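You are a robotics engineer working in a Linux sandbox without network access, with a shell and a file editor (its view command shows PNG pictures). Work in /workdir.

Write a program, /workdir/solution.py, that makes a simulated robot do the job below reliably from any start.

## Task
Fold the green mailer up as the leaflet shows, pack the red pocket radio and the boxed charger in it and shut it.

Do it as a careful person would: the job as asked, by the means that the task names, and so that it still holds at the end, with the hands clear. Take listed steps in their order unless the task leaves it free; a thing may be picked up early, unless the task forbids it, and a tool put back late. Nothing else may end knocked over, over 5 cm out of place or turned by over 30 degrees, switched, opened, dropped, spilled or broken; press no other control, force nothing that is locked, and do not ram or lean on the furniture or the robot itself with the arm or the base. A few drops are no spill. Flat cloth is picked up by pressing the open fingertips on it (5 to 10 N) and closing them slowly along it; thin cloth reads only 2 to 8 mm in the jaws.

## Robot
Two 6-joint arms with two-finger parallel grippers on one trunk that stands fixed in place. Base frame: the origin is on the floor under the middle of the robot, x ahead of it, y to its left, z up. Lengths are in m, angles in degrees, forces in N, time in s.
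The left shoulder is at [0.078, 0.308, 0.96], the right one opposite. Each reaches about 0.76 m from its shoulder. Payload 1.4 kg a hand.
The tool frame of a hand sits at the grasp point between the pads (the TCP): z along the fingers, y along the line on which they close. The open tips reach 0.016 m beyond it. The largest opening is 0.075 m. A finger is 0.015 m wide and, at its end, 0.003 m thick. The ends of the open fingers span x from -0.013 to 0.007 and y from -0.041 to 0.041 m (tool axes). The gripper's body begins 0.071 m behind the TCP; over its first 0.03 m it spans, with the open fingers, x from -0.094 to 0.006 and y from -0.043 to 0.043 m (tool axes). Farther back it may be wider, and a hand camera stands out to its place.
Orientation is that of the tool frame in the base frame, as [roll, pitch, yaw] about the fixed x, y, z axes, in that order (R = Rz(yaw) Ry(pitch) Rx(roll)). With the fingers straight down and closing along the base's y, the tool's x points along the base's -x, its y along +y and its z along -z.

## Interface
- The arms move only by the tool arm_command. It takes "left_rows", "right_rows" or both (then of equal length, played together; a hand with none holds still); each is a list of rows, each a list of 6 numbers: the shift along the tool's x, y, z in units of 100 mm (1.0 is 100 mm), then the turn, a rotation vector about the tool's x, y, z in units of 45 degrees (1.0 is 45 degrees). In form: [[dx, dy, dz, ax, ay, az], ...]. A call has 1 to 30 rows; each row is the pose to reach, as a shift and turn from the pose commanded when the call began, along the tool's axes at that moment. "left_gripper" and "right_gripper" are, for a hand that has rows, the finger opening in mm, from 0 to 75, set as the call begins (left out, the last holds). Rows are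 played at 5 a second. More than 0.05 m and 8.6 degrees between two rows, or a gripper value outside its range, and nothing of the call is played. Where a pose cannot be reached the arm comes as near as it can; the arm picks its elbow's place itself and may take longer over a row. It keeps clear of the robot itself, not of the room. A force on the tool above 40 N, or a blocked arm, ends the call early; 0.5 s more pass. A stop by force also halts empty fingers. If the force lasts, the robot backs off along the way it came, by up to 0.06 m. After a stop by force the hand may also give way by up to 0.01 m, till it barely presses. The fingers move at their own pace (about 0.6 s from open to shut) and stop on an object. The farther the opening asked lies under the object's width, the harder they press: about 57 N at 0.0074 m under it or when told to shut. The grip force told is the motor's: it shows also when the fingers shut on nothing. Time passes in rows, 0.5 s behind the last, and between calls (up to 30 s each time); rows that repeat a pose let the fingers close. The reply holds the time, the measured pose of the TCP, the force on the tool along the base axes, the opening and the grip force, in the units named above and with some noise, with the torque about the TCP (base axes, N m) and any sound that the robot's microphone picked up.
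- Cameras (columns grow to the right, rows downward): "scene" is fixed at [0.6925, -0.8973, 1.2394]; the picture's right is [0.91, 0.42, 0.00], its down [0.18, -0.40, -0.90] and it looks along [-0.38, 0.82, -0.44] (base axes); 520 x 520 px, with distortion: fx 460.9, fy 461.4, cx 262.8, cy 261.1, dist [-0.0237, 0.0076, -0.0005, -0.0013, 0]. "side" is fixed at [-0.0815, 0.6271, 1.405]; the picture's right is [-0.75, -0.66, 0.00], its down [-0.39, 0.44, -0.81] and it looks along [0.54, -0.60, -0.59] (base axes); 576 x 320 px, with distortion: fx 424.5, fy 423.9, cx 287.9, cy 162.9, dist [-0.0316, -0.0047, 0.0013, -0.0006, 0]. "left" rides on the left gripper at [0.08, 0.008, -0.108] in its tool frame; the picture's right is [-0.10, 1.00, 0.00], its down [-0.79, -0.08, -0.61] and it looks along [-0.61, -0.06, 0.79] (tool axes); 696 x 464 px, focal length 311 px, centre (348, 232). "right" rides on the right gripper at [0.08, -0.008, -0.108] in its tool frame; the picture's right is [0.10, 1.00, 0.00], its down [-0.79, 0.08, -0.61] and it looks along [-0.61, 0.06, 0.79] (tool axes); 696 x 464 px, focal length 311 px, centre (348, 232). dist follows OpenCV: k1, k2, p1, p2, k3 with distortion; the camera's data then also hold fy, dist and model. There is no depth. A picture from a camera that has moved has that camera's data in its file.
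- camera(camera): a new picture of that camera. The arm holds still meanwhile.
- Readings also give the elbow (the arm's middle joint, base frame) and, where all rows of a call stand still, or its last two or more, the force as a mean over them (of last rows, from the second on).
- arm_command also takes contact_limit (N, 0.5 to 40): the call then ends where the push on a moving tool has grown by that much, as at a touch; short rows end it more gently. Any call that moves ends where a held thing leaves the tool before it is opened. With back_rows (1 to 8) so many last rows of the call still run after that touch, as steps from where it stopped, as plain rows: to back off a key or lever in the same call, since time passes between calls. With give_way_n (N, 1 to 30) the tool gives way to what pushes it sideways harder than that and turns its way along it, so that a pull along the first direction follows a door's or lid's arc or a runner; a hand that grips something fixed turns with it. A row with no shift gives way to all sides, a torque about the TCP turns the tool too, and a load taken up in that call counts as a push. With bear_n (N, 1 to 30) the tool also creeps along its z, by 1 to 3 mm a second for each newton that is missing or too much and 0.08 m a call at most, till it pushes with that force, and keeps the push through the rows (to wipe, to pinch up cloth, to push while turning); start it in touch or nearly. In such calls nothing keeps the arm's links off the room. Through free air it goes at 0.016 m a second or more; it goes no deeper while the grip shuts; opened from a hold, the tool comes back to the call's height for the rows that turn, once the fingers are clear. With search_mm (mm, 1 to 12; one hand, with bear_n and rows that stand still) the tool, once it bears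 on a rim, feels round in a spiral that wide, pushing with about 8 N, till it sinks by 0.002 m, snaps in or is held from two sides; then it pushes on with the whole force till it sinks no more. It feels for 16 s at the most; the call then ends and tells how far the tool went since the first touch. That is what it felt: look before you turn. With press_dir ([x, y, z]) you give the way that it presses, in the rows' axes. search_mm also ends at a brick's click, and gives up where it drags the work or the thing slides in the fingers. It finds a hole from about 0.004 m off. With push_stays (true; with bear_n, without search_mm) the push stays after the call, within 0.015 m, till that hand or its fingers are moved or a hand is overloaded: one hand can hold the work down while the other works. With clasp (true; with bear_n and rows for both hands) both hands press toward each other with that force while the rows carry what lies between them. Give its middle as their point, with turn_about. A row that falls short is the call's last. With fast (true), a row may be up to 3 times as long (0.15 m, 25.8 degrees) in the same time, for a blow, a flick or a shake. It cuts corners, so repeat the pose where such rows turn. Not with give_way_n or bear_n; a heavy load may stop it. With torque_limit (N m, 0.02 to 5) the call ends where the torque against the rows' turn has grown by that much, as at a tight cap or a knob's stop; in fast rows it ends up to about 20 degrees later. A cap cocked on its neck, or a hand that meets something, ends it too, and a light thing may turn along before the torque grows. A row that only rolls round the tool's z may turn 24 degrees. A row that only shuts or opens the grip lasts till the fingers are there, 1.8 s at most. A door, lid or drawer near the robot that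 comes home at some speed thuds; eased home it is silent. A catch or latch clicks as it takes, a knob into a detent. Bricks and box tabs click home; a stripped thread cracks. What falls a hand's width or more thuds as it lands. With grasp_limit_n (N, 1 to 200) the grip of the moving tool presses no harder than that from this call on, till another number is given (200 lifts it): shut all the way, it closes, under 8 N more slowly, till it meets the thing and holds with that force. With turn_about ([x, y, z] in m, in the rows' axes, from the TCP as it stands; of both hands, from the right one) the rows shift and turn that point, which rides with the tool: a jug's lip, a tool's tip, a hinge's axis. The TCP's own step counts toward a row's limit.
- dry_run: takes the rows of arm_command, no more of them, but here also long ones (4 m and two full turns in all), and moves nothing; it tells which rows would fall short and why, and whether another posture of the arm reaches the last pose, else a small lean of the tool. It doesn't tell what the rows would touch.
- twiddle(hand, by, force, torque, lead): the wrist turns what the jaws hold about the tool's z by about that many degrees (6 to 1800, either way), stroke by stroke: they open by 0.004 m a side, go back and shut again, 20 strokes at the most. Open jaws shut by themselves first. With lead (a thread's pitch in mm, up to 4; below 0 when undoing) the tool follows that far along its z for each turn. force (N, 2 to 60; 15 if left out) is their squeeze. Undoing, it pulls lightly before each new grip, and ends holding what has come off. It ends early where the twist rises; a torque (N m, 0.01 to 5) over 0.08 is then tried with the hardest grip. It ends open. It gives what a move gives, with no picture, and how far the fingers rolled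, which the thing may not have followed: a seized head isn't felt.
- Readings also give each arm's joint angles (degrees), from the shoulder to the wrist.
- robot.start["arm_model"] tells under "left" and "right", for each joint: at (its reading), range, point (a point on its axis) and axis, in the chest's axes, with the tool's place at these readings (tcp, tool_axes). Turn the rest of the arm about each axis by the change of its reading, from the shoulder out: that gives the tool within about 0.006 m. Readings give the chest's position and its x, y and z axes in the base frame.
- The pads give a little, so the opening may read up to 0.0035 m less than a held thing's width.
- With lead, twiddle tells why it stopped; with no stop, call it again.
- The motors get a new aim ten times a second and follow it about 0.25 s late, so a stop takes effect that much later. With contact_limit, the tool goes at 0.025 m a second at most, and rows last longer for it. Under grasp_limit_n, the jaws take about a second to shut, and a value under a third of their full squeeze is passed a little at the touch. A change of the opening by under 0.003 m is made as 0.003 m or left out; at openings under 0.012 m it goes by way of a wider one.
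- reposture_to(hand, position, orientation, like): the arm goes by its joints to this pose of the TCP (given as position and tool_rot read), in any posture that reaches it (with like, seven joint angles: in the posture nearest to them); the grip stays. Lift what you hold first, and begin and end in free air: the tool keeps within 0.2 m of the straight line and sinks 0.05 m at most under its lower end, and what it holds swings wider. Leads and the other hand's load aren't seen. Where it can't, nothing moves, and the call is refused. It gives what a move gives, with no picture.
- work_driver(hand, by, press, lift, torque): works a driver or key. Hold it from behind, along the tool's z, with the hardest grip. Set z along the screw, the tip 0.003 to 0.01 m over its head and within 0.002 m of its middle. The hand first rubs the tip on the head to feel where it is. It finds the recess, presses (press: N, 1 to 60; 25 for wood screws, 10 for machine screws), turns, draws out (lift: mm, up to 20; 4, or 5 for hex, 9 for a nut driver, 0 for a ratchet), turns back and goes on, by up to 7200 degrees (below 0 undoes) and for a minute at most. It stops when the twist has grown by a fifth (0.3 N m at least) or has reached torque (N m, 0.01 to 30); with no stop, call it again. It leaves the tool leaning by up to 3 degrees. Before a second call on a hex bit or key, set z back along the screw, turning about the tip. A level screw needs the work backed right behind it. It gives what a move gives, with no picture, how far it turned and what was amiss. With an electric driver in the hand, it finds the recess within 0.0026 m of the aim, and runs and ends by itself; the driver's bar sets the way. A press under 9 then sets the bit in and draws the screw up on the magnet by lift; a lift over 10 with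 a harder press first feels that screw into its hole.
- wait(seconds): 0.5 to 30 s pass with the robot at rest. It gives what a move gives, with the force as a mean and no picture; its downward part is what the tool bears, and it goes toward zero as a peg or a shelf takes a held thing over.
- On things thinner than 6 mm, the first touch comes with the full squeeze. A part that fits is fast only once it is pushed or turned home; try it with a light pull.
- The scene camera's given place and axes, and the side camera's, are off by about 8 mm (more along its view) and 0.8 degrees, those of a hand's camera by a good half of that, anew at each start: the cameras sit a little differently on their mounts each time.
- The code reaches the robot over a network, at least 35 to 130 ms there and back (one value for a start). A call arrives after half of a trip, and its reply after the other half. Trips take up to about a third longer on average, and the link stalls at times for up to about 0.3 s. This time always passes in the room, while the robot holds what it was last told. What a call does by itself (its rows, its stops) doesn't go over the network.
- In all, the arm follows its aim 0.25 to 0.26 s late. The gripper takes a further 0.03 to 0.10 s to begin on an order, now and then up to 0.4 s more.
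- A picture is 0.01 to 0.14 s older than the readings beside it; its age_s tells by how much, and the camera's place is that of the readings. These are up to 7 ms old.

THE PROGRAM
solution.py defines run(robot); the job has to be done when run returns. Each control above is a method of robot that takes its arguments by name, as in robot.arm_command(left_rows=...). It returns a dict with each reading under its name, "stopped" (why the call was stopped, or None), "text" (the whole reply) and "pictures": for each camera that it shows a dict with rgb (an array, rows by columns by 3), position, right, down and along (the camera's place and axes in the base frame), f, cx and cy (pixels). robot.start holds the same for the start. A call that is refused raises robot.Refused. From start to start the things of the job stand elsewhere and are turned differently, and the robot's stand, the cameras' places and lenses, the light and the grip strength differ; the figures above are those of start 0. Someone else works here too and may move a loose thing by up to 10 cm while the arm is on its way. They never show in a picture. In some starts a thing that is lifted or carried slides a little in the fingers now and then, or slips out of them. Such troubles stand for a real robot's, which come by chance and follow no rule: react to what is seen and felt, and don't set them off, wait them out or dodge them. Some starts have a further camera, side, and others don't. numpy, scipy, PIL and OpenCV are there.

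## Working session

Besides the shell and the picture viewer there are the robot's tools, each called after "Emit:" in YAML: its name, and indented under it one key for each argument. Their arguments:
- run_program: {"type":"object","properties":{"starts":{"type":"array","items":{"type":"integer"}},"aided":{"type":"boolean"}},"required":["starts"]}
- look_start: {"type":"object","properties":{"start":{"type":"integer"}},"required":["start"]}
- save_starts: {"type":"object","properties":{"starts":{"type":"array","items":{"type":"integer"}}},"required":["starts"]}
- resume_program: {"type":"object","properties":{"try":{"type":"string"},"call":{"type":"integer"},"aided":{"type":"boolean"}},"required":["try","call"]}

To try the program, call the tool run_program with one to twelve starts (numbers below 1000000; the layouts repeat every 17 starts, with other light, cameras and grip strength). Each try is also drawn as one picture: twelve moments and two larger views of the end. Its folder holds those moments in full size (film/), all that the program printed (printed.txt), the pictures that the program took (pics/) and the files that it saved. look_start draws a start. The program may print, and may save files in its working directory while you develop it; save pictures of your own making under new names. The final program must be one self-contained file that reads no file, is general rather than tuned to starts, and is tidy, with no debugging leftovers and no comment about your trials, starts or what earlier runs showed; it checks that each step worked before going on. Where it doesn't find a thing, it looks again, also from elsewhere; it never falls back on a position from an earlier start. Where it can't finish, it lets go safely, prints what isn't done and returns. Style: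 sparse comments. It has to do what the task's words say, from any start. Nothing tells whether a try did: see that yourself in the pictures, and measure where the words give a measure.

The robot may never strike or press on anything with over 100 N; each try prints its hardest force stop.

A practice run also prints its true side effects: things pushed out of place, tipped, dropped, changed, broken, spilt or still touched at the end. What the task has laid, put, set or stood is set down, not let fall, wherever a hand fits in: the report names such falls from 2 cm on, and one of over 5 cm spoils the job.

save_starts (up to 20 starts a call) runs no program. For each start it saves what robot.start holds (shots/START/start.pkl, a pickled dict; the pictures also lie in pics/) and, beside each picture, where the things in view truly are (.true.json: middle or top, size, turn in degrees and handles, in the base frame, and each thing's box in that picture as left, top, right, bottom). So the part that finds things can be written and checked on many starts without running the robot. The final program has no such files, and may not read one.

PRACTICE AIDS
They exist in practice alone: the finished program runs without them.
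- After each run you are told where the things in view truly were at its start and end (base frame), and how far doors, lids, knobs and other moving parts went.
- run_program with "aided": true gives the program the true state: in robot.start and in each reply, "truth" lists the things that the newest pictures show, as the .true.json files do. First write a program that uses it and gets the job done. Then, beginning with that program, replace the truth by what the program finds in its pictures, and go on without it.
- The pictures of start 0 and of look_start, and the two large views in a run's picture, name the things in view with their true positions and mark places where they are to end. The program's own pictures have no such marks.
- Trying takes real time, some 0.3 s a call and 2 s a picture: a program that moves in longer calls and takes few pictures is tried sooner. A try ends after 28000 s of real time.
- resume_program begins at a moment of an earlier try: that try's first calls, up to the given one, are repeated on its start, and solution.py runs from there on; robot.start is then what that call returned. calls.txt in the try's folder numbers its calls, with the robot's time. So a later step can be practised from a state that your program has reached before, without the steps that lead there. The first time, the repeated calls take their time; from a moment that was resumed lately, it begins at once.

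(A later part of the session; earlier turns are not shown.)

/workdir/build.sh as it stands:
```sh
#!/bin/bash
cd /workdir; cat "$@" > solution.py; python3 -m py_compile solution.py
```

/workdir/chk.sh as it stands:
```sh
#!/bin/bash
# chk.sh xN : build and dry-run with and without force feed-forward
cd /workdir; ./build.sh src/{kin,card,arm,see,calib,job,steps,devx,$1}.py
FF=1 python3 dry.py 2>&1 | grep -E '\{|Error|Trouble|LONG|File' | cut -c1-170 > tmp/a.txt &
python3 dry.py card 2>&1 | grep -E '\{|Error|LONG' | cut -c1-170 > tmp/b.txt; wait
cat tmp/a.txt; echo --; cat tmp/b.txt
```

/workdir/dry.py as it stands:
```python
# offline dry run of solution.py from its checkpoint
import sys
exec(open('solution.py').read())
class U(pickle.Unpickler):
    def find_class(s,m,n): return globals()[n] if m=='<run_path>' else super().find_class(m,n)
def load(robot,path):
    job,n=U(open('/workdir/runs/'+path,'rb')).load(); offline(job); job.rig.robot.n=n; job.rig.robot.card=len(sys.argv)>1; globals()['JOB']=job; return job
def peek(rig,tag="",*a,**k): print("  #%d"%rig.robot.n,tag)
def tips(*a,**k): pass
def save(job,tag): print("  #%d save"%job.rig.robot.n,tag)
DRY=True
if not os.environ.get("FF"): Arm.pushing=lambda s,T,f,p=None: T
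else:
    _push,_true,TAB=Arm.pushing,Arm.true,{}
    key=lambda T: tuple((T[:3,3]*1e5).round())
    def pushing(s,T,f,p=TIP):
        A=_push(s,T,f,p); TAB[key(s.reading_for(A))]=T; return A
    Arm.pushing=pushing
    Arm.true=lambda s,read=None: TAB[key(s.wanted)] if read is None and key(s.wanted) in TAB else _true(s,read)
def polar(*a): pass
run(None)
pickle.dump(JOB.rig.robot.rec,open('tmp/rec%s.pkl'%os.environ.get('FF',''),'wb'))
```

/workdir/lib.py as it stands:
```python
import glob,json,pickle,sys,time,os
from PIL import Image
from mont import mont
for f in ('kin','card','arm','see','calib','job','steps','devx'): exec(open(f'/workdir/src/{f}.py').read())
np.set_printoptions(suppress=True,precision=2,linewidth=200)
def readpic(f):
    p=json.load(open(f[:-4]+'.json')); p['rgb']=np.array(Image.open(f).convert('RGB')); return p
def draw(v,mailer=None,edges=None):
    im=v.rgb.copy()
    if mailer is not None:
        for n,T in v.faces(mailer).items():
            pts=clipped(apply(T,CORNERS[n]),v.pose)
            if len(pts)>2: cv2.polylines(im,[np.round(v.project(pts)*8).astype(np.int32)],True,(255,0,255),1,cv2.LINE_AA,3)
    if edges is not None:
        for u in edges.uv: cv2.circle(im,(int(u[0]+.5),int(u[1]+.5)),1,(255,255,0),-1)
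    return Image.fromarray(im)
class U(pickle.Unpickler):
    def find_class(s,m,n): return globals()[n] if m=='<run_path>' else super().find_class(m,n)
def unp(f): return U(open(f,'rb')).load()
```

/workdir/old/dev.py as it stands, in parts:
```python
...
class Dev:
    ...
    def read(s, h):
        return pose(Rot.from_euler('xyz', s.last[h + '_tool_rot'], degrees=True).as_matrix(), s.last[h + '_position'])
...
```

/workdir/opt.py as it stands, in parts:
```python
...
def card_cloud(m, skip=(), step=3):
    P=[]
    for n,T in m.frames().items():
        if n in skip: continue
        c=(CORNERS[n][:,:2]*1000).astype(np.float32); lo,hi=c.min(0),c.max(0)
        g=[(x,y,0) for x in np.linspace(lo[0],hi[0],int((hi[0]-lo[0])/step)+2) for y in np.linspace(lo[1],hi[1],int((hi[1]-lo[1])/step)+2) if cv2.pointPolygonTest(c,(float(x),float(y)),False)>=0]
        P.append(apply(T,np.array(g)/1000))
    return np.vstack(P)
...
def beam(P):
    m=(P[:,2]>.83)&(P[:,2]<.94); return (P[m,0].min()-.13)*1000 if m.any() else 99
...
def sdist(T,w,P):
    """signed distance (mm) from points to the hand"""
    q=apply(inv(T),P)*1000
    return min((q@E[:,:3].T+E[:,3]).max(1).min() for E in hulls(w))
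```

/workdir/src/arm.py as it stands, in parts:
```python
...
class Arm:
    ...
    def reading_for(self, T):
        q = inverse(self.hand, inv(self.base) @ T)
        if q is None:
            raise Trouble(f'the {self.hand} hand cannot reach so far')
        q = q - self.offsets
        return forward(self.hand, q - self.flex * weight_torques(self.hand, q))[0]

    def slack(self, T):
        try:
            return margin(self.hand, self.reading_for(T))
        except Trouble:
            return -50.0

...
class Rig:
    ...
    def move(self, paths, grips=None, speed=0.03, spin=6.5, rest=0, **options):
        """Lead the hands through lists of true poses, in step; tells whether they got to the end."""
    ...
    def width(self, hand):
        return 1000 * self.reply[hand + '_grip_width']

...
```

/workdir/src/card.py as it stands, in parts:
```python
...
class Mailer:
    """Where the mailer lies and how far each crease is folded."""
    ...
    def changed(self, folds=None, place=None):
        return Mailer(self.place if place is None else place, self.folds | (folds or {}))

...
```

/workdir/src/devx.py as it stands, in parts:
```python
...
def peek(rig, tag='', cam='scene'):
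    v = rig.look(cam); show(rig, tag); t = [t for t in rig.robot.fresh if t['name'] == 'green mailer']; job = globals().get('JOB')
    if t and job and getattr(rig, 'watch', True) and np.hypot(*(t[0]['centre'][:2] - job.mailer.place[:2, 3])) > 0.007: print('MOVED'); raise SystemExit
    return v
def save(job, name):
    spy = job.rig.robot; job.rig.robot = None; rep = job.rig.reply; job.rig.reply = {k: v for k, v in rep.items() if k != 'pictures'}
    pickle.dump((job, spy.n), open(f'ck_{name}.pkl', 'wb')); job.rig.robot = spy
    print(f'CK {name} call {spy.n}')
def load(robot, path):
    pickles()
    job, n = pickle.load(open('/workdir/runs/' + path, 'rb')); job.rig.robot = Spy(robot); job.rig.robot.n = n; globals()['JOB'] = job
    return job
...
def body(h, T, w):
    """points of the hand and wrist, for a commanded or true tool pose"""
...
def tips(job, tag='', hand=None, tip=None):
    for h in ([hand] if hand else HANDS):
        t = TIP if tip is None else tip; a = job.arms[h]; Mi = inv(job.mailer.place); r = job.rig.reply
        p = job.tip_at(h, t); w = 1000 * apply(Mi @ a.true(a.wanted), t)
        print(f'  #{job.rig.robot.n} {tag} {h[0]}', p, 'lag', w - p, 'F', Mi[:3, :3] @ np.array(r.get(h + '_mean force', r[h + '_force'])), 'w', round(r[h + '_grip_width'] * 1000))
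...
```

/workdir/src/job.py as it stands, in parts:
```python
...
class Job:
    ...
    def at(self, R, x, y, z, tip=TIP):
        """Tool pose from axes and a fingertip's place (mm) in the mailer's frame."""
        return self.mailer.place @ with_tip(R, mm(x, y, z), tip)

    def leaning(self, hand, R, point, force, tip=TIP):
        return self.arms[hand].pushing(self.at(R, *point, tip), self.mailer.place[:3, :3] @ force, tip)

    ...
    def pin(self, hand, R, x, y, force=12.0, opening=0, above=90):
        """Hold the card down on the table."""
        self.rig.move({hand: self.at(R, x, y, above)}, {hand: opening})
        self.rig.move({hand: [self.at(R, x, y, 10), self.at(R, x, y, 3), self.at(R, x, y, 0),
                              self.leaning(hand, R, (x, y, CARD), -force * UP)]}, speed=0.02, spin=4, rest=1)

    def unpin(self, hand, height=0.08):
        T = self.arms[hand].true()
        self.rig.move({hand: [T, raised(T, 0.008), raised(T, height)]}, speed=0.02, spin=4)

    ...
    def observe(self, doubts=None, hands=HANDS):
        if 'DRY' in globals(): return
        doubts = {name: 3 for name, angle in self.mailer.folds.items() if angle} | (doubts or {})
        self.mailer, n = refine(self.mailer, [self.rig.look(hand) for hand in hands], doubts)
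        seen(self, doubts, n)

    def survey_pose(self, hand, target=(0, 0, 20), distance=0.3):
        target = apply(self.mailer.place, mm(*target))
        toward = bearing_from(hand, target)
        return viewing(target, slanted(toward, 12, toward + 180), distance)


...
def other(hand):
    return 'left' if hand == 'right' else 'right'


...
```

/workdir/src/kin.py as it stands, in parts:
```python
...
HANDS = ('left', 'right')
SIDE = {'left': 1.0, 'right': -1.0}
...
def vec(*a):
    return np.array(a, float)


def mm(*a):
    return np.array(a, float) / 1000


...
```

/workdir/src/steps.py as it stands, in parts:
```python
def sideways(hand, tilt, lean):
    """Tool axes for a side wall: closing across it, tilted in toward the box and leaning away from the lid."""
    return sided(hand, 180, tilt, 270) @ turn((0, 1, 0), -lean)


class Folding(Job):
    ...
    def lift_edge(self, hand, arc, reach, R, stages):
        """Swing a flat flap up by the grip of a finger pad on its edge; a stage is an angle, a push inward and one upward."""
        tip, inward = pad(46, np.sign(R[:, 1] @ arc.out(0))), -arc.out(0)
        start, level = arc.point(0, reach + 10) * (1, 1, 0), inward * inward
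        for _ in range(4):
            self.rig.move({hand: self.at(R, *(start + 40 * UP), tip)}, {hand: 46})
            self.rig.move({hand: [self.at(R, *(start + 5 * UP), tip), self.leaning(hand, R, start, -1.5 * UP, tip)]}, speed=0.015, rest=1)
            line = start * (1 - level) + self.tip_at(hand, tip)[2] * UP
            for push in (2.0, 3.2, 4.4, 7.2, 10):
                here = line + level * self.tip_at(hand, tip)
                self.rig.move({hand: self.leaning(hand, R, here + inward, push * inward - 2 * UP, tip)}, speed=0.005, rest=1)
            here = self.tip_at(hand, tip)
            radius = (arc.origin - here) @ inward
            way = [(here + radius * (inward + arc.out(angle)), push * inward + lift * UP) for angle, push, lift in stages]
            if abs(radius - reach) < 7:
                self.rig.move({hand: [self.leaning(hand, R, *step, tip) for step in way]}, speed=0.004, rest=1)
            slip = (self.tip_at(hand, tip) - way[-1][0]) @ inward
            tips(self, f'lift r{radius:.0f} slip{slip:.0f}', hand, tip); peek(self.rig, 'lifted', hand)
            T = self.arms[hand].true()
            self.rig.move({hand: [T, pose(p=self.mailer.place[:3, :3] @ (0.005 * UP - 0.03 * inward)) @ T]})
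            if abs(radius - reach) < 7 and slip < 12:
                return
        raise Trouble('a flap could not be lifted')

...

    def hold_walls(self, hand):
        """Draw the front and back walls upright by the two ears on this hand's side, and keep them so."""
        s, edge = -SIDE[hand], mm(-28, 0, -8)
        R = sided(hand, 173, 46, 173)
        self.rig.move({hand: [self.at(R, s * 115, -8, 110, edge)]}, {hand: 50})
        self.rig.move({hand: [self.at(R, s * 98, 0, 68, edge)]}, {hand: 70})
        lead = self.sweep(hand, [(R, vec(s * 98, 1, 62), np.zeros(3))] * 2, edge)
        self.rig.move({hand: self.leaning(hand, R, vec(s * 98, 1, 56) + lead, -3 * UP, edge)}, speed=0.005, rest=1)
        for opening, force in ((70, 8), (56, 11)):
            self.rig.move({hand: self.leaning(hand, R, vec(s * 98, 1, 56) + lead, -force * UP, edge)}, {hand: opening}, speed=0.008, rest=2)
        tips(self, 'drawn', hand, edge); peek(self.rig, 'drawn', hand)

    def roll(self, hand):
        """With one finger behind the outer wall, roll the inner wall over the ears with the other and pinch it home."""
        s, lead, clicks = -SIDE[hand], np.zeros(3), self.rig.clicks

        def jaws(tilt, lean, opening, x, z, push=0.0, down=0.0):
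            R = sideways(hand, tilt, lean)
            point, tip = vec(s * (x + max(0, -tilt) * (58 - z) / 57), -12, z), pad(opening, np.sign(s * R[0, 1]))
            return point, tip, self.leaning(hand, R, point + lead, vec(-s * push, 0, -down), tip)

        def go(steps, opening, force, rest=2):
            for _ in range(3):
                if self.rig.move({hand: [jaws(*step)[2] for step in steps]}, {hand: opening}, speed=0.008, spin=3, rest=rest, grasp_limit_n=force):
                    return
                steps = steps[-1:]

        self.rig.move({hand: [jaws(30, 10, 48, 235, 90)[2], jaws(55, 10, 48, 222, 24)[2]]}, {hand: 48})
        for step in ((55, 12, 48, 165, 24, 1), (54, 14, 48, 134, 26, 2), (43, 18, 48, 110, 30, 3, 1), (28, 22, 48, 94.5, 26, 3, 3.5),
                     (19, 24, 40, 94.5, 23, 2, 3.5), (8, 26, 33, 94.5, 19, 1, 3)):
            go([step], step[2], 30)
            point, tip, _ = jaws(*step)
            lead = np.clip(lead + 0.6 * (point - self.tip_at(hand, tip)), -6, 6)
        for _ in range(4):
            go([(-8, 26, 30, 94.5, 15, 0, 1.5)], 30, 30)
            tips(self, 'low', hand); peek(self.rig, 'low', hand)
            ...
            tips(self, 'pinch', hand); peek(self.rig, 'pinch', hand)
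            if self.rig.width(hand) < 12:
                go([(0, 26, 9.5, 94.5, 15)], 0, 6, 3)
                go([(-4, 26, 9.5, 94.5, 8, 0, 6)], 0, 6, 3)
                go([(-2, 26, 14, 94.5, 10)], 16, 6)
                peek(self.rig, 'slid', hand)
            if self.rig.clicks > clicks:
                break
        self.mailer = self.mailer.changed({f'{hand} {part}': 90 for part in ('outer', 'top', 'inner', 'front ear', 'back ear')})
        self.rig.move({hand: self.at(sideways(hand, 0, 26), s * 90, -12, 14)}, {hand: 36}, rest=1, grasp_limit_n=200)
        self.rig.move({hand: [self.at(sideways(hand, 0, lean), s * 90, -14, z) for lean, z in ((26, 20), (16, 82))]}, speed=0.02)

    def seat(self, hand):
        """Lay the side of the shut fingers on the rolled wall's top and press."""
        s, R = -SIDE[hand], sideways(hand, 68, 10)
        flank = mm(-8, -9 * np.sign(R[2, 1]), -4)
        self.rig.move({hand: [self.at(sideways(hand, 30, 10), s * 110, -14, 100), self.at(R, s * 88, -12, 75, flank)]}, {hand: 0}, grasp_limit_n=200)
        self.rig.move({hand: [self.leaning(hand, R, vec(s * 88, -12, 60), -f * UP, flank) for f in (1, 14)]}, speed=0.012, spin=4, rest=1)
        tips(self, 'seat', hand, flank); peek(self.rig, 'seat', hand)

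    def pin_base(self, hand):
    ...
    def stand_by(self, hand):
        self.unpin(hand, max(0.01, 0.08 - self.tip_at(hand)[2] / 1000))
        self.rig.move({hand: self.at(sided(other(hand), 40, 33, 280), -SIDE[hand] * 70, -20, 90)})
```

Emit:
resume_program:
  try: "037_start13"
  call: 215
  aided: true

```text
start 13: the program ran to its end; ended at 519 s after 85 calls; force stops 0; side effects: order box left roll is still touched; picture: runs/051_start13/film.png
truly, at the start (base frame, m): green mailer middle [0.395, -0.043, 0.741], turned 150.0 degrees; red pocket radio middle [0.375, -0.462, 0.749], turned -123.0 degrees; green mailer inside top [0.393, -0.046, 0.743], turned 150.0 degrees; boxed charger middle [0.438, 0.331, 0.748], turned -108.0 degrees; green mailer right front ear middle [0.338, 0.082, 0.741], turned to -0.0 degrees (shut 90.0, open 0.0); green mailer right wall top middle [0.261, 0.035, 0.741], turned to -0.0 degrees (shut 90.0, open 0.0); green mailer right outer wall middle [0.289, 0.019, 0.741], turned to -0.0 degrees (shut 90.0, open 0.0); green mailer right inner wall middle [0.234, 0.051, 0.741], turned to -0.0 degrees (shut 90.0, open 0.0); green mailer front wall middle [0.436, 0.026, 0.741], turned to 0.0 degrees (shut 90.0, open 0.0); green mailer right back ear middle [0.258, -0.054, 0.741], turned to 0.0 degrees (shut 90.0, open 0.0); green mailer lid middle [0.314, -0.18, 0.741], turned to -0.0 degrees (shut 90.0, open 0.0); green mailer back wall middle [0.354, -0.112, 0.741], turned to -0.0 degrees (shut 90.0, open 0.0); green mailer right lid wing middle [0.225, -0.129, 0.741], turned to 0.0 degrees (shut 90.0, open 0.0); green mailer tuck flap middle [0.276, -0.245, 0.741], turned to -0.0 degrees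 (shut 90.0, open 0.0); green mailer left lid wing middle [0.403, -0.233, 0.741], turned to 0.0 degrees (shut 90.0, open 0.0); green mailer left back ear middle [0.452, -0.168, 0.741], turned to 0.0 degrees (shut 90.0, open 0.0)
truly, at the end (base frame, m): green mailer middle [0.385, -0.033, 0.742], turned -90.0 degrees; red pocket radio middle [0.375, -0.462, 0.749], turned -123.0 degrees; green mailer inside top [0.389, -0.032, 0.743], turned -90.0 degrees; boxed charger middle [0.438, 0.331, 0.748], turned -108.0 degrees; green mailer left wall top middle [0.385, 0.058, 0.799], turned to 95.0 degrees (shut 90.0, open 0.0); green mailer left front ear middle [0.355, 0.057, 0.77], turned to 89.4 degrees (shut 90.0, open 0.0); green mailer left inner wall middle [0.385, 0.054, 0.771], turned to 84.3 degrees (shut 90.0, open 0.0); green mailer left outer wall middle [0.385, 0.061, 0.771], turned to 89.5 degrees (shut 90.0, open 0.0); green mailer left back ear middle [0.415, 0.058, 0.77], turned to 89.4 degrees (shut 90.0, open 0.0); green mailer front wall middle [0.333, -0.033, 0.77], turned to 88.1 degrees (shut 90.0, open 0.0); green mailer left lid wing middle [0.44, 0.071, 0.85], turned to 0.1 degrees (shut 90.0, open 0.0); green mailer back wall middle [0.438, -0.032, 0.771], turned to 88.1 degrees (shut 90.0, open 0.0); green mailer lid middle [0.441, -0.032, 0.849], turned to -0.8 degrees (shut 90.0, open 0.0); green mailer tuck flap middle [0.445, -0.032, 0.925], turned to -1.1 degrees (shut 90.0, open 0.0); green mailer right front ear middle [0.356, -0.124, 0.77], turned to 86.1 degrees (shut 90.0, open 0.0); green mailer right back ear middle [0.416, -0.126, 0.77], turned to 79.8 degrees (shut 90.0, open 0.0)
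truly, parts that move: green mailer right front ear turns from 90 (shut) to 0 (open) degrees: -0 at the start, -0 to 90.6 on the way, 86.1 at the end; green mailer right wall top turns from 90 (shut) to 0 (open) degrees: -0 at the start, -0 to -0 on the way, 0 at the end; green mailer right outer wall turns from 90 (shut) to 0 (open) degrees: -0 at the start, -0 to 1.3 on the way, 0.9 at the end; green mailer right inner wall turns from 90 (shut) to 0 (open) degrees: -0 at the start, -0 to -0 on the way, 0 at the end; green mailer front wall turns from 90 (shut) to 0 (open) degrees: 0 at the start, 0 to 88.1 on the way, 88.1 at the end; green mailer right back ear turns from 90 (shut) to 0 (open) degrees: 0 at the start, 0 to 85.5 on the way, 79.8 at the end; green mailer lid turns from 90 (shut) to 0 (open) degrees: -0 at the start, -1.3 to -0 on the way, -0.8 at the end; green mailer back wall turns from 90 (shut) to 0 (open) degrees: -0 at the start, -0 to 88.1 on the way, 88.1 at the end
  #229 lift r60 slip3 l [-192.   -23.8   49.4] lag [24.5  7.5  1.2] F [-3.8 -0.9  1.1] w 47
  #230 lifted M[0.383, -0.032, 0.741] y-91.0 t0 liw=17 rfe=86 fw=81 lwt=36 rbe=80 bw=83 lfe=86 lbe=81
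  #240 r59 a29 l [-144.4  -29.2   30.2] lag [ 3.2 -1.1  5.9] F [-0.2  1.7  0. ] w 2
  #241 clamped M[0.383, -0.032, 0.741] y-91.0 t0 lwt=3 rfe=86 fw=81 low=30 lfe=86 rbe=80 bw=83 lbe=81 li=-1
  #245 top M[0.382, -0.032, 0.744] y-92.0 t3 lwt=110 liw=3 low=8 lfe=86 rfe=86 lbe=81 rbe=80 fw=81 li=-1
  #250 outer M[0.384, -0.032, 0.741] y-89.0 t0 lwt=29 lfe=86 rfe=86 fw=81 low=71 rbe=80 lbe=85 row=1 bw=81
  #255 SEEN [384.9 -32.8] -88.6 n 70 true ([0.384, -0.032], -89.0) f=81/81 b=83/81 rfe=85/86 rbe=85/80 lfe=85/86 lbe=85/81 lo=32/71 lt=55/53 li=0/2
CK left2 call 255
  #264 drawn r [97.8 -0.9 57.6] lag [ 13.4 -19.9 -33. ] F [ 0.5 -0.3 10.2] w 55
  #265 drawn M[0.385, -0.032, 0.742] y-89.0 t0 rbe=83 rfe=86 row=1 bw=86 li=-1 fw=81 liw=2 lwt=53 lfe=86
  #271 STOP stopped in row 3 (left hand): the held thing left the tool; the commanded pose is now the measured o
  #277 low l [-86.4 -11.5  13.3] lag [-3.7 -4.5 -5.2] F [-2.4 -1.4  2.8] w 29
  #278 low M[0.385, -0.033, 0.741] y-89.0 t0 lfe=90 liw=79 low=89 lwt=86 lbe=89 rbe=80 rfe=87 fw=82 bw=85 li=-1
  #279 pinch l [-91.4  -9.9  14.1] lag [-0.9 -3.  -0. ] F [ 3.2  2.2 -1.4] w 9
  #280 pinch M[0.385, -0.034, 0.741] y-89.0 t0 lfe=89 low=90 liw=106 lwt=75 lbe=89 rbe=84 rfe=90 row=1 fw=82 bw=85 li=-1
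  #284 slid M[0.385, -0.034, 0.741] y-89.0 t0 lfe=89 liw=100 low=90 lwt=79 lbe=89 rbe=84 rfe=89 row=1 fw=82 bw=85 li=-1
  #285 low l [-89.3 -15.1   8.7] lag [-0.8 -0.9 -0.7] F [-2.1 -1.4  0.6] w 30
  #286 low M[0.385, -0.034, 0.741] y-89.0 t0 lfe=89 liw=100 low=90 lwt=79 rbe=84 rfe=89 lbe=89 row=1 fw=82 bw=85 li=-1
  #287 heard: click
  #287 pinch l [-92.6 -13.5  10.5] lag [0.3 0.6 3.6] F [ 2.6  1.2 -2.4] w 9
  #288 pinch M[0.385, -0.033, 0.742] y-90.0 t0 lfe=89 low=90 liw=101 lwt=79 rbe=86 rfe=91 lbe=89 row=1 fw=82 bw=84 li=-1
  #292 slid M[0.385, -0.033, 0.741] y-90.0 t0 lfe=89 liw=99 low=90 lwt=80 lbe=89 rbe=84 rfe=89 row=1 fw=82 bw=84 li=-1
  #296 seat l [-88.4 -14.1  58.5] lag [-16.5 -20.4 -44.6] F [ 0.1  0.8 11.1] w 0
  #297 seat M[0.385, -0.033, 0.741] y-90.0 t0 lwt=82 lfe=89 liw=97 low=90 rbe=84 rfe=89 lbe=89 row=1 fw=82 bw=84
  #300 left done M[0.385, -0.033, 0.742] y-90.0 t0 lwt=95 lfe=89 liw=84 low=90 lbe=89 fw=88 bw=88 li=-1 tf=-1 rfe=86 rbe=80
CK left call 300
```

```bash
cd /workdir; cat > src/x9.py <<'EOF'
def run(robot):
    job = load(robot, '049_start13/ck_right.pkl'); rig = job.rig; job.__class__ = Folding; rig.watch = False
    hand = 'right'; job.seat(hand)
    s, R = 1, sideways(hand, 68, 10); flank = mm(-8, -9 * np.sign(R[2, 1]), -4)
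    P = lambda f, fx=0, fy=0: job.leaning(hand, R, vec(88, -12, 60), vec(fx, fy, -f), flank)
    rig.move({hand: P(14)}, rest=15); peek(rig, 'wait', hand)
    rig.move({hand: [P(14, 4), P(14, -4)] * 3 + [P(14)]}, speed=0.015); peek(rig, 'wiggle x', hand)
    for f in (20, 26):
        rig.move({hand: P(f)}, speed=0.012, spin=4, rest=8); tips(job, f, hand, flank); peek(rig, str(f), hand)
    job.unpin(hand, 0.04); peek(rig, 'off', hand)
EOF
./build.sh src/{kin,card,arm,see,calib,job,steps,devx,x9}.py
```

```text
(no output)
```

Emit:
resume_program:
  try: "049_start13"
  call: 267
  aided: true

```text
start 13: the program ran to its end; ended at 486 s after 13 calls; force stops 0; side effects: none; picture: runs/052_start13/film.png
truly, at the start (base frame, m): green mailer middle [0.395, -0.043, 0.741], turned 150.0 degrees; red pocket radio middle [0.375, -0.462, 0.749], turned -123.0 degrees; green mailer inside top [0.393, -0.046, 0.743], turned 150.0 degrees; boxed charger middle [0.438, 0.331, 0.748], turned -108.0 degrees; green mailer right front ear middle [0.338, 0.082, 0.741], turned to -0.0 degrees (shut 90.0, open 0.0); green mailer right wall top middle [0.261, 0.035, 0.741], turned to -0.0 degrees (shut 90.0, open 0.0); green mailer right outer wall middle [0.289, 0.019, 0.741], turned to -0.0 degrees (shut 90.0, open 0.0); green mailer right inner wall middle [0.234, 0.051, 0.741], turned to -0.0 degrees (shut 90.0, open 0.0); green mailer front wall middle [0.436, 0.026, 0.741], turned to 0.0 degrees (shut 90.0, open 0.0); green mailer right back ear middle [0.258, -0.054, 0.741], turned to 0.0 degrees (shut 90.0, open 0.0); green mailer lid middle [0.314, -0.18, 0.741], turned to -0.0 degrees (shut 90.0, open 0.0); green mailer back wall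 middle [0.354, -0.112, 0.741], turned to -0.0 degrees (shut 90.0, open 0.0); green mailer right lid wing middle [0.225, -0.129, 0.741], turned to 0.0 degrees (shut 90.0, open 0.0); green mailer tuck flap middle [0.276, -0.245, 0.741], turned to -0.0 degrees (shut 90.0, open 0.0); green mailer left lid wing middle [0.403, -0.233, 0.741], turned to 0.0 degrees (shut 90.0, open 0.0); green mailer left back ear middle [0.452, -0.168, 0.741], turned to 0.0 degrees (shut 90.0, open 0.0)
truly, at the end (base frame, m): green mailer middle [0.377, -0.031, 0.742], turned -90.0 degrees; red pocket radio middle [0.375, -0.462, 0.749], turned -123.0 degrees; green mailer inside top [0.381, -0.031, 0.743], turned -90.0 degrees; boxed charger middle [0.438, 0.331, 0.748], turned -108.0 degrees; green mailer right wall top middle [0.377, -0.121, 0.799], turned to 95.0 degrees (shut 90.0, open 0.0); green mailer right front ear middle [0.347, -0.121, 0.77], turned to 89.4 degrees (shut 90.0, open 0.0); green mailer right inner wall middle [0.377, -0.117, 0.771], turned to 84.3 degrees (shut 90.0, open 0.0); green mailer right outer wall middle [0.377, -0.124, 0.771], turned to 89.5 degrees (shut 90.0, open 0.0); green mailer right lid wing middle [0.432, -0.134, 0.85], turned to 0.1 degrees (shut 90.0, open 0.0); green mailer lid middle [0.433, -0.031, 0.849], turned to -0.8 degrees (shut 90.0, open 0.0); green mailer front wall middle [0.325, -0.031, 0.77], turned to 88.4 degrees (shut 90.0, open 0.0); green mailer back wall middle [0.43, -0.031, 0.771], turned to 88.4 degrees (shut 90.0, open 0.0); green mailer tuck flap middle [0.436, -0.031, 0.925], turned to -1.1 degrees (shut 90.0, open 0.0); green mailer left front ear middle [0.348, 0.061, 0.77], turned to 85.4 degrees (shut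 90.0, open 0.0); green mailer left back ear middle [0.408, 0.062, 0.77], turned to 81.0 degrees (shut 90.0, open 0.0); green mailer left lid wing middle [0.433, 0.072, 0.85], turned to 0.1 degrees (shut 90.0, open 0.0)
truly, parts that move: green mailer right front ear turns from 90 (shut) to 0 (open) degrees: -0 at the start, -0 to 89.8 on the way, 89.4 at the end; green mailer right wall top turns from 90 (shut) to 0 (open) degrees: -0 at the start, -0 to 95.2 on the way, 95 at the end; green mailer right outer wall turns from 90 (shut) to 0 (open) degrees: -0 at the start, -0 to 90.3 on the way, 89.5 at the end; green mailer right inner wall turns from 90 (shut) to 0 (open) degrees: -0 at the start, -0 to 106.7 on the way, 84.3 at the end; green mailer front wall turns from 90 (shut) to 0 (open) degrees: 0 at the start, 0 to 88.4 on the way, 88.4 at the end; green mailer right back ear turns from 90 (shut) to 0 (open) degrees: 0 at the start, 0 to 0 on the way, 0 at the end; green mailer lid turns from 90 (shut) to 0 (open) degrees: -0 at the start, -0.8 to -0 on the way, -0.8 at the end; green mailer back wall turns from 90 (shut) to 0 (open) degrees: -0 at the start, -0 to 88.4 on the way, 88.4 at the end
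  #269 seat r [ 87.4 -14.4  61.3] lag [ 12.1 -14.2 -41.7] F [-0.3 -0.2 13. ] w 0
  #270 seat M[0.378, -0.03, 0.741] y-90.0 t0 rwt=74 rfe=90 riw=105 row=90 fw=82 bw=82 li=-1 tf=-1 lfe=85 lbe=81
  #272 wait M[0.378, -0.03, 0.742] y-90.0 t0 rwt=79 rfe=90 riw=100 row=90 fw=82 bw=82 li=-1 tf=-1 lfe=85 lbe=81
  #273 heard: click
  #274 wiggle x M[0.378, -0.03, 0.742] y-90.0 t0 rwt=95 rfe=89 riw=84 row=90 fw=88 bw=88 li=-1 tf=-1 lfe=85 lbe=81
  #275 20 r [ 87.8 -15.8  59.3] lag [ 17.6 -22.1 -56.1] F [-1.4  2.1 17. ] w 0
  #276 20 M[0.378, -0.03, 0.742] y-90.0 t0 rwt=95 rfe=89 riw=84 row=90 fw=88 bw=88 li=-1 tf=-1 lfe=85 lbe=81
  #277 26 r [ 87.1 -17.6  59.5] lag [ 24.9 -30.7 -72.1] F [-1.9  2.  21.3] w 0
  #278 26 M[0.378, -0.03, 0.742] y-90.0 t0 rwt=95 rfe=89 riw=84 row=90 fw=88 bw=88 li=-1 tf=-1 lfe=85 lbe=81
  #280 off M[0.377, -0.031, 0.742] y-90.0 t0 rwt=95 rfe=89 riw=84 row=90 li=-1 fw=88 bw=88 tf=-1 lfe=85 lbe=81
```

```bash
cd /workdir; python3 - <<'EOF'
s=open('src/steps.py').read()
a=s.index("        for _ in range(4):\n            go([(-8"); b=s.index("        self.mailer = self.mailer.changed({f'{hand} {part}': 90")
s=s[:a]+'''        for _ in range(3):
            go([(-8, 26, 30, 94.5, 16, 0, 1.5)], 30, 30)
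            go([(-8, 26, 22, 94.5, 16), (-5, 26, 18, 94.5, 16), (-2, 26, 13, 94.5, 16), (1, 26, 9.5, 94.5, 16)], 0, 35, 5)
            tips(self, 'pinch', hand); peek(self.rig, 'pinch', hand)
            if self.rig.width(hand) < 12:
                go([(0, 26, 9.5, 94.5, 16)], 0, 15, 3)
                for k in range(3):
                    go([(tilt, 26, 14, 94.5, 14, push, 7) for tilt, push in ((-9, 0), (-13, 2), (-13, -2), (-13, 2), (-13, -2), (-13, 0))], 0, 15, 6)
                    tips(self, 'shear', hand); peek(self.rig, 'shear', hand)
                go([(-8, 26, 12, 94.5, 8, 0, 5)], 0, 6, 3)
                peek(self.rig, 'slid', hand)
                break
'''+s[b:]
a=s.index("    def hold_walls"); b=s.index("    def roll(")
s=s[:a]+'''    def brace(self, hand):
        """Hold this hand's side of the mailer down, well away from the other hand."""
        if self.mailer.folds[hand + ' outer'] > 45:
            self.seat(hand)
        else:
            self.rig.move({hand: self.at(sideways(hand, 35, 10), -SIDE[hand] * 135, -20, 85)})
            self.pin(hand, sideways(hand, 35, 10), -SIDE[hand] * 122, -20, 15, above=40)

'''+s[b:]
s=s.replace("""        tips(self, 'seat', hand, flank); peek(self.rig, 'seat', hand)
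""","""        rub = [self.leaning(hand, R, vec(s * 88, -12, 60), vec(f, 0, -17), flank) for f in (0, 4, -4, 4, -4, 4, -4, 0)]
        self.rig.move({hand: rub}, speed=0.012, spin=4, rest=3)
        tips(self, 'seat', hand, flank); peek(self.rig, 'seat', hand)
""")
open('src/steps.py','w').write(s)
EOF
cat > src/x8.py <<'EOF'
def run(robot):
    job = load(robot, '048_start13/ck_right2.pkl'); rig = job.rig; job.__class__ = Folding; rig.watch = False
    job.stand_by('left'); rig.move({'right': job.survey_pose('right', (110, -20, 20), 0.28)})
    job.observe({f'right outer': 6, f'right top': 8, f'right inner': 4}, ['right'])
    job.brace('left'); job.roll('right'); peek(rig, 'rolled', 'right'); job.seat('right')
    job.stand_by('left'); job.stand_by('right'); peek(rig, 'right done', 'left'); save(job, 'right')
EOF
./chk.sh x8 | grep -v -E "^ *#[0-9]+ \{'[lr]:(right|left) (inner|top|front ear)': -?[0-9]+(, '[lr]:(right|left) (inner|top)': -?[0-9]+)?\}"
```

```text
--
  #272 {'r:right outer': 2, 'r:right top': 1, 'r:right inner': 1}
  #273 {'r:right outer': 2, 'r:right top': 1, 'r:right inner': 1}
  #276 {'r:right outer': 2, 'r:right top': 1, 'r:right inner': 1}
```

Emit:
resume_program:
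  try: "048_start13"
  call: 248
  aided: true

```text
start 13: the program ran to its end; ended at 510 s after 42 calls; force stops 0; side effects: none; picture: runs/053_start13/film.png
truly, at the start (base frame, m): green mailer middle [0.395, -0.043, 0.741], turned 150.0 degrees; red pocket radio middle [0.375, -0.462, 0.749], turned -123.0 degrees; green mailer inside top [0.393, -0.046, 0.743], turned 150.0 degrees; boxed charger middle [0.438, 0.331, 0.748], turned -108.0 degrees; green mailer right front ear middle [0.338, 0.082, 0.741], turned to -0.0 degrees (shut 90.0, open 0.0); green mailer right wall top middle [0.261, 0.035, 0.741], turned to -0.0 degrees (shut 90.0, open 0.0); green mailer right outer wall middle [0.289, 0.019, 0.741], turned to -0.0 degrees (shut 90.0, open 0.0); green mailer right inner wall middle [0.234, 0.051, 0.741], turned to -0.0 degrees (shut 90.0, open 0.0); green mailer front wall middle [0.436, 0.026, 0.741], turned to 0.0 degrees (shut 90.0, open 0.0); green mailer right back ear middle [0.258, -0.054, 0.741], turned to 0.0 degrees (shut 90.0, open 0.0); green mailer lid middle [0.314, -0.18, 0.741], turned to -0.0 degrees (shut 90.0, open 0.0); green mailer back wall middle [0.354, -0.112, 0.741], turned to -0.0 degrees (shut 90.0, open 0.0); green mailer right lid wing middle [0.225, -0.129, 0.741], turned to 0.0 degrees (shut 90.0, open 0.0); green mailer tuck flap middle [0.276, -0.245, 0.741], turned to -0.0 degrees (shut 90.0, open 0.0); green mailer left lid wing middle [0.403, -0.233, 0.741], turned to 0.0 degrees (shut 90.0, open 0.0); green mailer left back ear middle [0.452, -0.168, 0.741], turned to 0.0 degrees (shut 90.0, open 0.0)
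truly, at the end (base frame, m): green mailer middle [0.387, -0.032, 0.741], turned -90.0 degrees; red pocket radio middle [0.375, -0.462, 0.749], turned -123.0 degrees; green mailer inside top [0.391, -0.032, 0.743], turned -90.0 degrees; boxed charger middle [0.438, 0.331, 0.748], turned -108.0 degrees; green mailer right wall top middle [0.387, -0.123, 0.8], turned to 90.0 degrees (shut 90.0, open 0.0); green mailer right front ear middle [0.357, -0.123, 0.77], turned to 89.4 degrees (shut 90.0, open 0.0); green mailer left front ear middle [0.357, 0.059, 0.77], turned to 85.6 degrees (shut 90.0, open 0.0); green mailer right inner wall middle [0.387, -0.119, 0.771], turned to 89.3 degrees (shut 90.0, open 0.0); green mailer right outer wall middle [0.387, -0.126, 0.771], turned to 89.5 degrees (shut 90.0, open 0.0); green mailer left lid wing middle [0.443, 0.071, 0.85], turned to 0.1 degrees (shut 90.0, open 0.0); green mailer right lid wing middle [0.444, -0.135, 0.85], turned to -1.5 degrees (shut 90.0, open 0.0); green mailer right back ear middle [0.417, -0.122, 0.77], turned to 89.4 degrees (shut 90.0, open 0.0); green mailer left back ear middle [0.417, 0.061, 0.77], turned to 81.1 degrees (shut 90.0, open 0.0); green mailer front wall middle [0.335, -0.032, 0.77], turned to 88.1 degrees (shut 90.0, open 0.0); green mailer lid middle [0.443, -0.032, 0.849], turned to -0.8 degrees (shut 90.0, open 0.0); green mailer left outer wall middle [0.387, 0.09, 0.742], turned to 0.0 degrees (shut 90.0, open 0.0)
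truly, parts that move: green mailer right front ear turns from 90 (shut) to 0 (open) degrees: -0 at the start, -0 to 120.2 on the way, 89.4 at the end; green mailer right wall top turns from 90 (shut) to 0 (open) degrees: -0 at the start, -0 to 108 on the way, 90 at the end; green mailer right outer wall turns from 90 (shut) to 0 (open) degrees: -0 at the start, -0 to 93.9 on the way, 89.5 at the end; green mailer right inner wall turns from 90 (shut) to 0 (open) degrees: -0 at the start, -2.3 to 114.2 on the way, 89.3 at the end; green mailer front wall turns from 90 (shut) to 0 (open) degrees: 0 at the start, 0 to 88.1 on the way, 88.1 at the end; green mailer right back ear turns from 90 (shut) to 0 (open) degrees: 0 at the start, 0 to 118.7 on the way, 89.4 at the end; green mailer lid turns from 90 (shut) to 0 (open) degrees: -0 at the start, -1.3 to -0 on the way, -0.8 at the end; green mailer back wall turns from 90 (shut) to 0 (open) degrees: -0 at the start, -0 to 87.9 on the way, 87.9 at the end
  #252 SEEN [387.3 -27.5] -90.3 n 129 true ([0.386, -0.033], -91.0) f=81/81 b=83/78 rfe=85/86 rbe=85/-99 ro=28/31 rt=48/53 ri=6/-0 lfe=85/86 lbe=85/81
  #261 STOP stopped in row 6 (right hand): the held thing left the tool; the commanded pose is now the measured 
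  #268 pinch r [ 93.7 -11.2  14.3] lag [-4.3 -0.5  1.8] F [-0.2  1.  -1. ] w 8
  #269 pinch M[0.386, -0.033, 0.742] y-91.0 t0 row=90 rfe=90 riw=114 rwt=66 lfe=86 rbe=90 lbe=81 fw=80 bw=80
  #271 shear r [95.5 -9.8 13.8] lag [  8.1 -18.4 -17.2] F [ 5.3 -1.   8.2] w 15
  #272 shear M[0.387, -0.033, 0.741] y-91.0 t0 row=90 rfe=90 riw=112 rwt=68 lfe=86 rbe=90 lbe=81 fw=81 bw=81
  #273 shear r [95.7 -9.8 13.1] lag [  7.9 -18.5 -16.4] F [ 3.8 -1.5  6.9] w 16
  #274 shear M[0.387, -0.033, 0.741] y-91.0 t0 rfe=90 row=90 riw=111 rwt=69 lfe=86 rbe=90 lbe=81 fw=81 bw=81
  #275 shear r [95.7 -9.7 12.4] lag [  7.8 -18.5 -15.8] F [ 5.  -0.9  5.5] w 16
  #276 shear M[0.387, -0.033, 0.742] y-91.0 t0 rfe=90 row=90 riw=110 rwt=70 lfe=86 rbe=90 lbe=81 fw=81 bw=81
  #278 slid M[0.387, -0.033, 0.741] y-91.0 t0 rfe=90 row=90 riw=109 rwt=71 lfe=86 rbe=90 lbe=81 fw=81 bw=81
  #281 rolled M[0.387, -0.033, 0.742] y-91.0 t0 rwt=71 lfe=86 rfe=90 riw=108 row=90 lbe=81 rbe=90 fw=81
  #284 heard: click
  #284 seat r [ 87.  -13.9  59.3] lag [ 15.8 -20.3 -49. ] F [-1.7  2.2 13.4] w 0
  #285 seat M[0.387, -0.033, 0.741] y-91.0 t0 rwt=87 rfe=89 riw=92 row=89 lfe=86 rbe=89 lbe=81 fw=88 bw=83
  #290 right done M[0.387, -0.032, 0.741] y-90.0 t0 rwt=90 rfe=89 lfe=86 riw=89 row=90 rlw=-2 rbe=89 lbe=81 fw=88 li=-1
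CK right call 290
```

```bash
cd /workdir; python3 - <<'EOF'
s=open('src/steps.py').read()
a=s.index("                go([(0, 26, 9.5, 94.5, 16)], 0, 15, 3)"); b=s.index("                peek(self.rig, 'slid', hand)")
s=s[:a]+'''                for grip in (30, 22, 22):
                    go([(-3, 26, 9.5, 94.5, 15, push, 22) for push in (0, 3, -3, 3, -3, 0)], 0, grip, 3)
                    tips(self, 'shear', hand); peek(self.rig, 'shear', hand)
                go([(-3, 26, 9.5, 94.5, 8, 0, 4)], 0, 6, 3)
'''+s[b:]
s=s.replace("go([(-8, 26, 30, 94.5, 16, 0, 1.5)], 30, 30)","go([(-8, 26, 30, 94.5, 18, 0, 1.5)], 30, 30)").replace("go([(-8, 26, 22, 94.5, 16), (-5, 26, 18, 94.5, 16), (-2, 26, 13, 94.5, 16), (1, 26, 9.5, 94.5, 16)], 0, 35, 5)","go([(tilt, 26, opening, 94.5, 19) for tilt, opening in ((-8, 22), (-5, 18), (-2, 13), (1, 9.5))], 0, 35, 5)")
open('src/steps.py','w').write(s)
EOF
sed -i "s/job.stand_by('left'); rig.move({'right': job.survey_pose('right', (110, -20, 20), 0.28)})/job.stand_by('left'); rig.move({h: job.survey_pose(h, (-SIDE[h] * 70, -10, 20)) for h in HANDS})/; s/, \['right'\])/)/" src/x8.py
./chk.sh x8 | grep -v -E "^ *#[0-9]+ \{'[lr]:(right|left) (inner|top|front ear)': -?[0-9]+(, '[lr]:(right|left) (inner|top)': -?[0-9]+)?\}"
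```

```text
--
  #271 {'r:right outer': 2, 'r:right top': 1, 'r:right inner': 1}
  #272 {'r:right outer': 2, 'r:right top': 1, 'r:right inner': 1}
  #275 {'r:right outer': 2, 'r:right top': 1, 'r:right inner': 1}
```

Emit:
resume_program:
  try: "048_start13"
  call: 248
  aided: true

```text
start 13: the program ran to its end; ended at 513 s after 43 calls; force stops 0; side effects: none; picture: runs/054_start13/film.png
truly, at the start (base frame, m): green mailer middle [0.395, -0.043, 0.741], turned 150.0 degrees; red pocket radio middle [0.375, -0.462, 0.749], turned -123.0 degrees; green mailer inside top [0.393, -0.046, 0.743], turned 150.0 degrees; boxed charger middle [0.438, 0.331, 0.748], turned -108.0 degrees; green mailer right front ear middle [0.338, 0.082, 0.741], turned to -0.0 degrees (shut 90.0, open 0.0); green mailer right wall top middle [0.261, 0.035, 0.741], turned to -0.0 degrees (shut 90.0, open 0.0); green mailer right outer wall middle [0.289, 0.019, 0.741], turned to -0.0 degrees (shut 90.0, open 0.0); green mailer right inner wall middle [0.234, 0.051, 0.741], turned to -0.0 degrees (shut 90.0, open 0.0); green mailer front wall middle [0.436, 0.026, 0.741], turned to 0.0 degrees (shut 90.0, open 0.0); green mailer right back ear middle [0.258, -0.054, 0.741], turned to 0.0 degrees (shut 90.0, open 0.0); green mailer lid middle [0.314, -0.18, 0.741], turned to -0.0 degrees (shut 90.0, open 0.0); green mailer back wall middle [0.354, -0.112, 0.741], turned to -0.0 degrees (shut 90.0, open 0.0); green mailer right lid wing middle [0.225, -0.129, 0.741], turned to 0.0 degrees (shut 90.0, open 0.0); green mailer tuck flap middle [0.276, -0.245, 0.741], turned to -0.0 degrees (shut 90.0, open 0.0); green mailer left lid wing middle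 [0.403, -0.233, 0.741], turned to 0.0 degrees (shut 90.0, open 0.0); green mailer left back ear middle [0.452, -0.168, 0.741], turned to 0.0 degrees (shut 90.0, open 0.0)
truly, at the end (base frame, m): green mailer middle [0.385, -0.034, 0.741], turned -92.0 degrees; red pocket radio middle [0.375, -0.462, 0.749], turned -123.0 degrees; green mailer inside top [0.389, -0.034, 0.743], turned -92.0 degrees; boxed charger middle [0.438, 0.331, 0.748], turned -108.0 degrees; green mailer right inner wall middle [0.382, -0.136, 0.8], turned to 67.3 degrees (shut 90.0, open 0.0); green mailer right front ear middle [0.349, -0.124, 0.772], turned to 86.2 degrees (shut 90.0, open 0.0); green mailer left front ear middle [0.354, 0.059, 0.772], turned to 85.5 degrees (shut 90.0, open 0.0); green mailer right wall top middle [0.381, -0.163, 0.79], turned to 47.2 degrees (shut 90.0, open 0.0); green mailer right outer wall middle [0.382, -0.146, 0.764], turned to 50.6 degrees (shut 90.0, open 0.0); green mailer right back ear middle [0.416, -0.128, 0.772], turned to 79.9 degrees (shut 90.0, open 0.0); green mailer right lid wing middle [0.449, -0.139, 0.849], turned to 0.1 degrees (shut 90.0, open 0.0); green mailer left back ear middle [0.421, 0.059, 0.772], turned to 81.1 degrees (shut 90.0, open 0.0); green mailer left lid wing middle [0.455, 0.067, 0.849], turned to 0.1 degrees (shut 90.0, open 0.0); green mailer front wall middle [0.329, -0.032, 0.77], turned to 81.3 degrees (shut 90.0, open 0.0); green mailer left outer wall middle [0.388, 0.089, 0.742], turned to 0.0 degrees (shut 90.0, open 0.0); green mailer lid middle [0.452, -0.036, 0.848], turned to -0.6 degrees (shut 90.0, open 0.0)
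truly, parts that move: green mailer right front ear turns from 90 (shut) to 0 (open) degrees: -0 at the start, -0 to 121.7 on the way, 86.2 at the end; green mailer right wall top turns from 90 (shut) to 0 (open) degrees: -0 at the start, -0 to 85.1 on the way, 47.2 at the end; green mailer right outer wall turns from 90 (shut) to 0 (open) degrees: -0 at the start, -0 to 93.9 on the way, 50.6 at the end; green mailer right inner wall turns from 90 (shut) to 0 (open) degrees: -0 at the start, -0.5 to 115 on the way, 67.3 at the end; green mailer front wall turns from 90 (shut) to 0 (open) degrees: 0 at the start, 0 to 81.7 on the way, 81.3 at the end; green mailer right back ear turns from 90 (shut) to 0 (open) degrees: 0 at the start, 0 to 124.3 on the way, 79.9 at the end; green mailer lid turns from 90 (shut) to 0 (open) degrees: -0 at the start, -0.8 to -0 on the way, -0.6 at the end; green mailer back wall turns from 90 (shut) to 0 (open) degrees: -0 at the start, -0 to 81.8 on the way, 81.8 at the end
  #253 SEEN [386.7 -30.7] -90.7 n 227 true ([0.386, -0.033], -91.0) f=81/81 b=82/78 rfe=85/86 rbe=85/80 ro=33/31 rt=47/53 ri=3/-0 lfe=85/86 lbe=85/81
  #263 STOP stopped in row 3 (right hand): the held thing left the tool; the commanded pose is now the measured 
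  #269 pinch r [ 91.4 -12.8  12.1] lag [3.6 1.3 4.6] F [-3.7  1.6 -3.5] w 9
  #270 pinch M[0.385, -0.033, 0.742] y-91.0 t0 rfe=90 row=90 riw=115 rwt=65 lfe=86 rbe=90 lbe=81 fw=80 bw=80
  #272 shear r [ 91.2 -12.9  11.8] lag [ 39.6 -64.2 -44. ] F [ 0.2 -1.5 22.1] w 9
  #273 shear M[0.385, -0.034, 0.741] y-92.0 t0 rfe=90 row=90 riw=114 rwt=66 lfe=86 rbe=90 lbe=81 fw=81 bw=81
  #274 shear r [ 90.9 -13.1  11.7] lag [ 39.9 -64.1 -43.9] F [ 0.9 -1.9 22.1] w 9
  #275 shear M[0.385, -0.034, 0.741] y-92.0 t0 rfe=90 row=90 riw=113 rwt=67 lfe=86 rbe=90 lbe=81 fw=81 bw=81
  #276 shear r [ 91.  -13.   11.5] lag [ 39.8 -64.1 -43.7] F [ 0.5 -2.2 22.3] w 9
  #277 shear M[0.385, -0.034, 0.741] y-92.0 t0 rfe=90 row=90 riw=112 rwt=68 lfe=86 rbe=90 lbe=81 fw=81 bw=81
  #279 slid M[0.385, -0.034, 0.741] y-92.0 t0 rfe=90 row=90 riw=112 rwt=68 lfe=86 rbe=90 lbe=81 fw=81 bw=81
  #282 rolled M[0.385, -0.034, 0.742] y-92.0 t0 lfe=86 riw=62 rwt=52 rfe=85 lbe=81 row=51 rbe=80 fw=81
  #285 seat r [ 83.7 -13.5  64.8] lag [ 19.1 -20.4 -54.1] F [-4.2  2.  13.5] w 0
  #286 seat M[0.385, -0.034, 0.741] y-92.0 t0 riw=80 rfe=91 lfe=86 rwt=37 row=56 rbe=91 lbe=81 fw=81
  #291 right done M[0.385, -0.034, 0.741] y-92.0 t0 riw=67 rfe=86 lfe=86 rwt=47 row=51 rbe=80 lbe=81 fw=81
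CK right call 291
```

```bash
cd /workdir; cat > t9.py <<'EOF'
from opt import *
job=unp('runs/037_start13/ck_ears.pkl')[0]; M=job.mailer.place
F={'front':83,'back':83,**{f'{h} {w} ear':90 for h in HANDS for w in('front','back')}}
for hand in HANDS:
  o=other(hand); s=-SIDE[hand]; a=job.arms[o]; b=job.arms[hand]
  card=card_cloud(Mailer(M,F),('base',o+' front ear',o+' back ear'),4)
  for plean in (26,18):
    W=[job.at(sideways(hand,t,plean),s*x,-12,16) for t,x in ((-8,86),(1,90),(8,78),(19,76))]
    L=cKDTree(np.vstack([body(hand,b.reading_for(T),30) for T in W]+[body(hand,T,30) for T in W]))
    for lean,y in ((15,-8),(25,0),(35,10),(42,15)):
        T=job.at(sideways(o,0,lean),-s*90,y,12)
        print(hand,plean,lean,'hands',round(min(L.query(body(o,X,3))[0].min() for X in (T,a.reading_for(T)))*1000),'card',round(sdist(T,20,card)),'j',round(a.slack(T)),'beam',round(beam(body(o,a.reading_for(T),3))))
EOF
python3 t9.py
```

```text
left 26 15 hands 19 card 4 j 61 beam 103
left 26 25 hands 8 card 7 j 52 beam 91
left 26 35 hands 3 card 6 j 44 beam 104
left 26 42 hands 5 card 5 j 38 beam 128
left 18 15 hands 8 card 4 j 61 beam 103
left 18 25 hands 2 card 7 j 52 beam 91
left 18 35 hands 2 card 6 j 44 beam 104
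left 18 42 hands 10 card 5 j 38 beam 128
right 26 15 hands 9 card 4 j 63 beam 96
right 26 25 hands 3 card 7 j 61 beam 86
right 26 35 hands 3 card 6 j 54 beam 98
right 26 42 hands 10 card 5 j 49 beam 121
right 18 15 hands 6 card 4 j 63 beam 96
right 18 25 hands 4 card 7 j 61 beam 86
right 18 35 hands 16 card 6 j 54 beam 98
right 18 42 hands 25 card 5 j 49 beam 121
```

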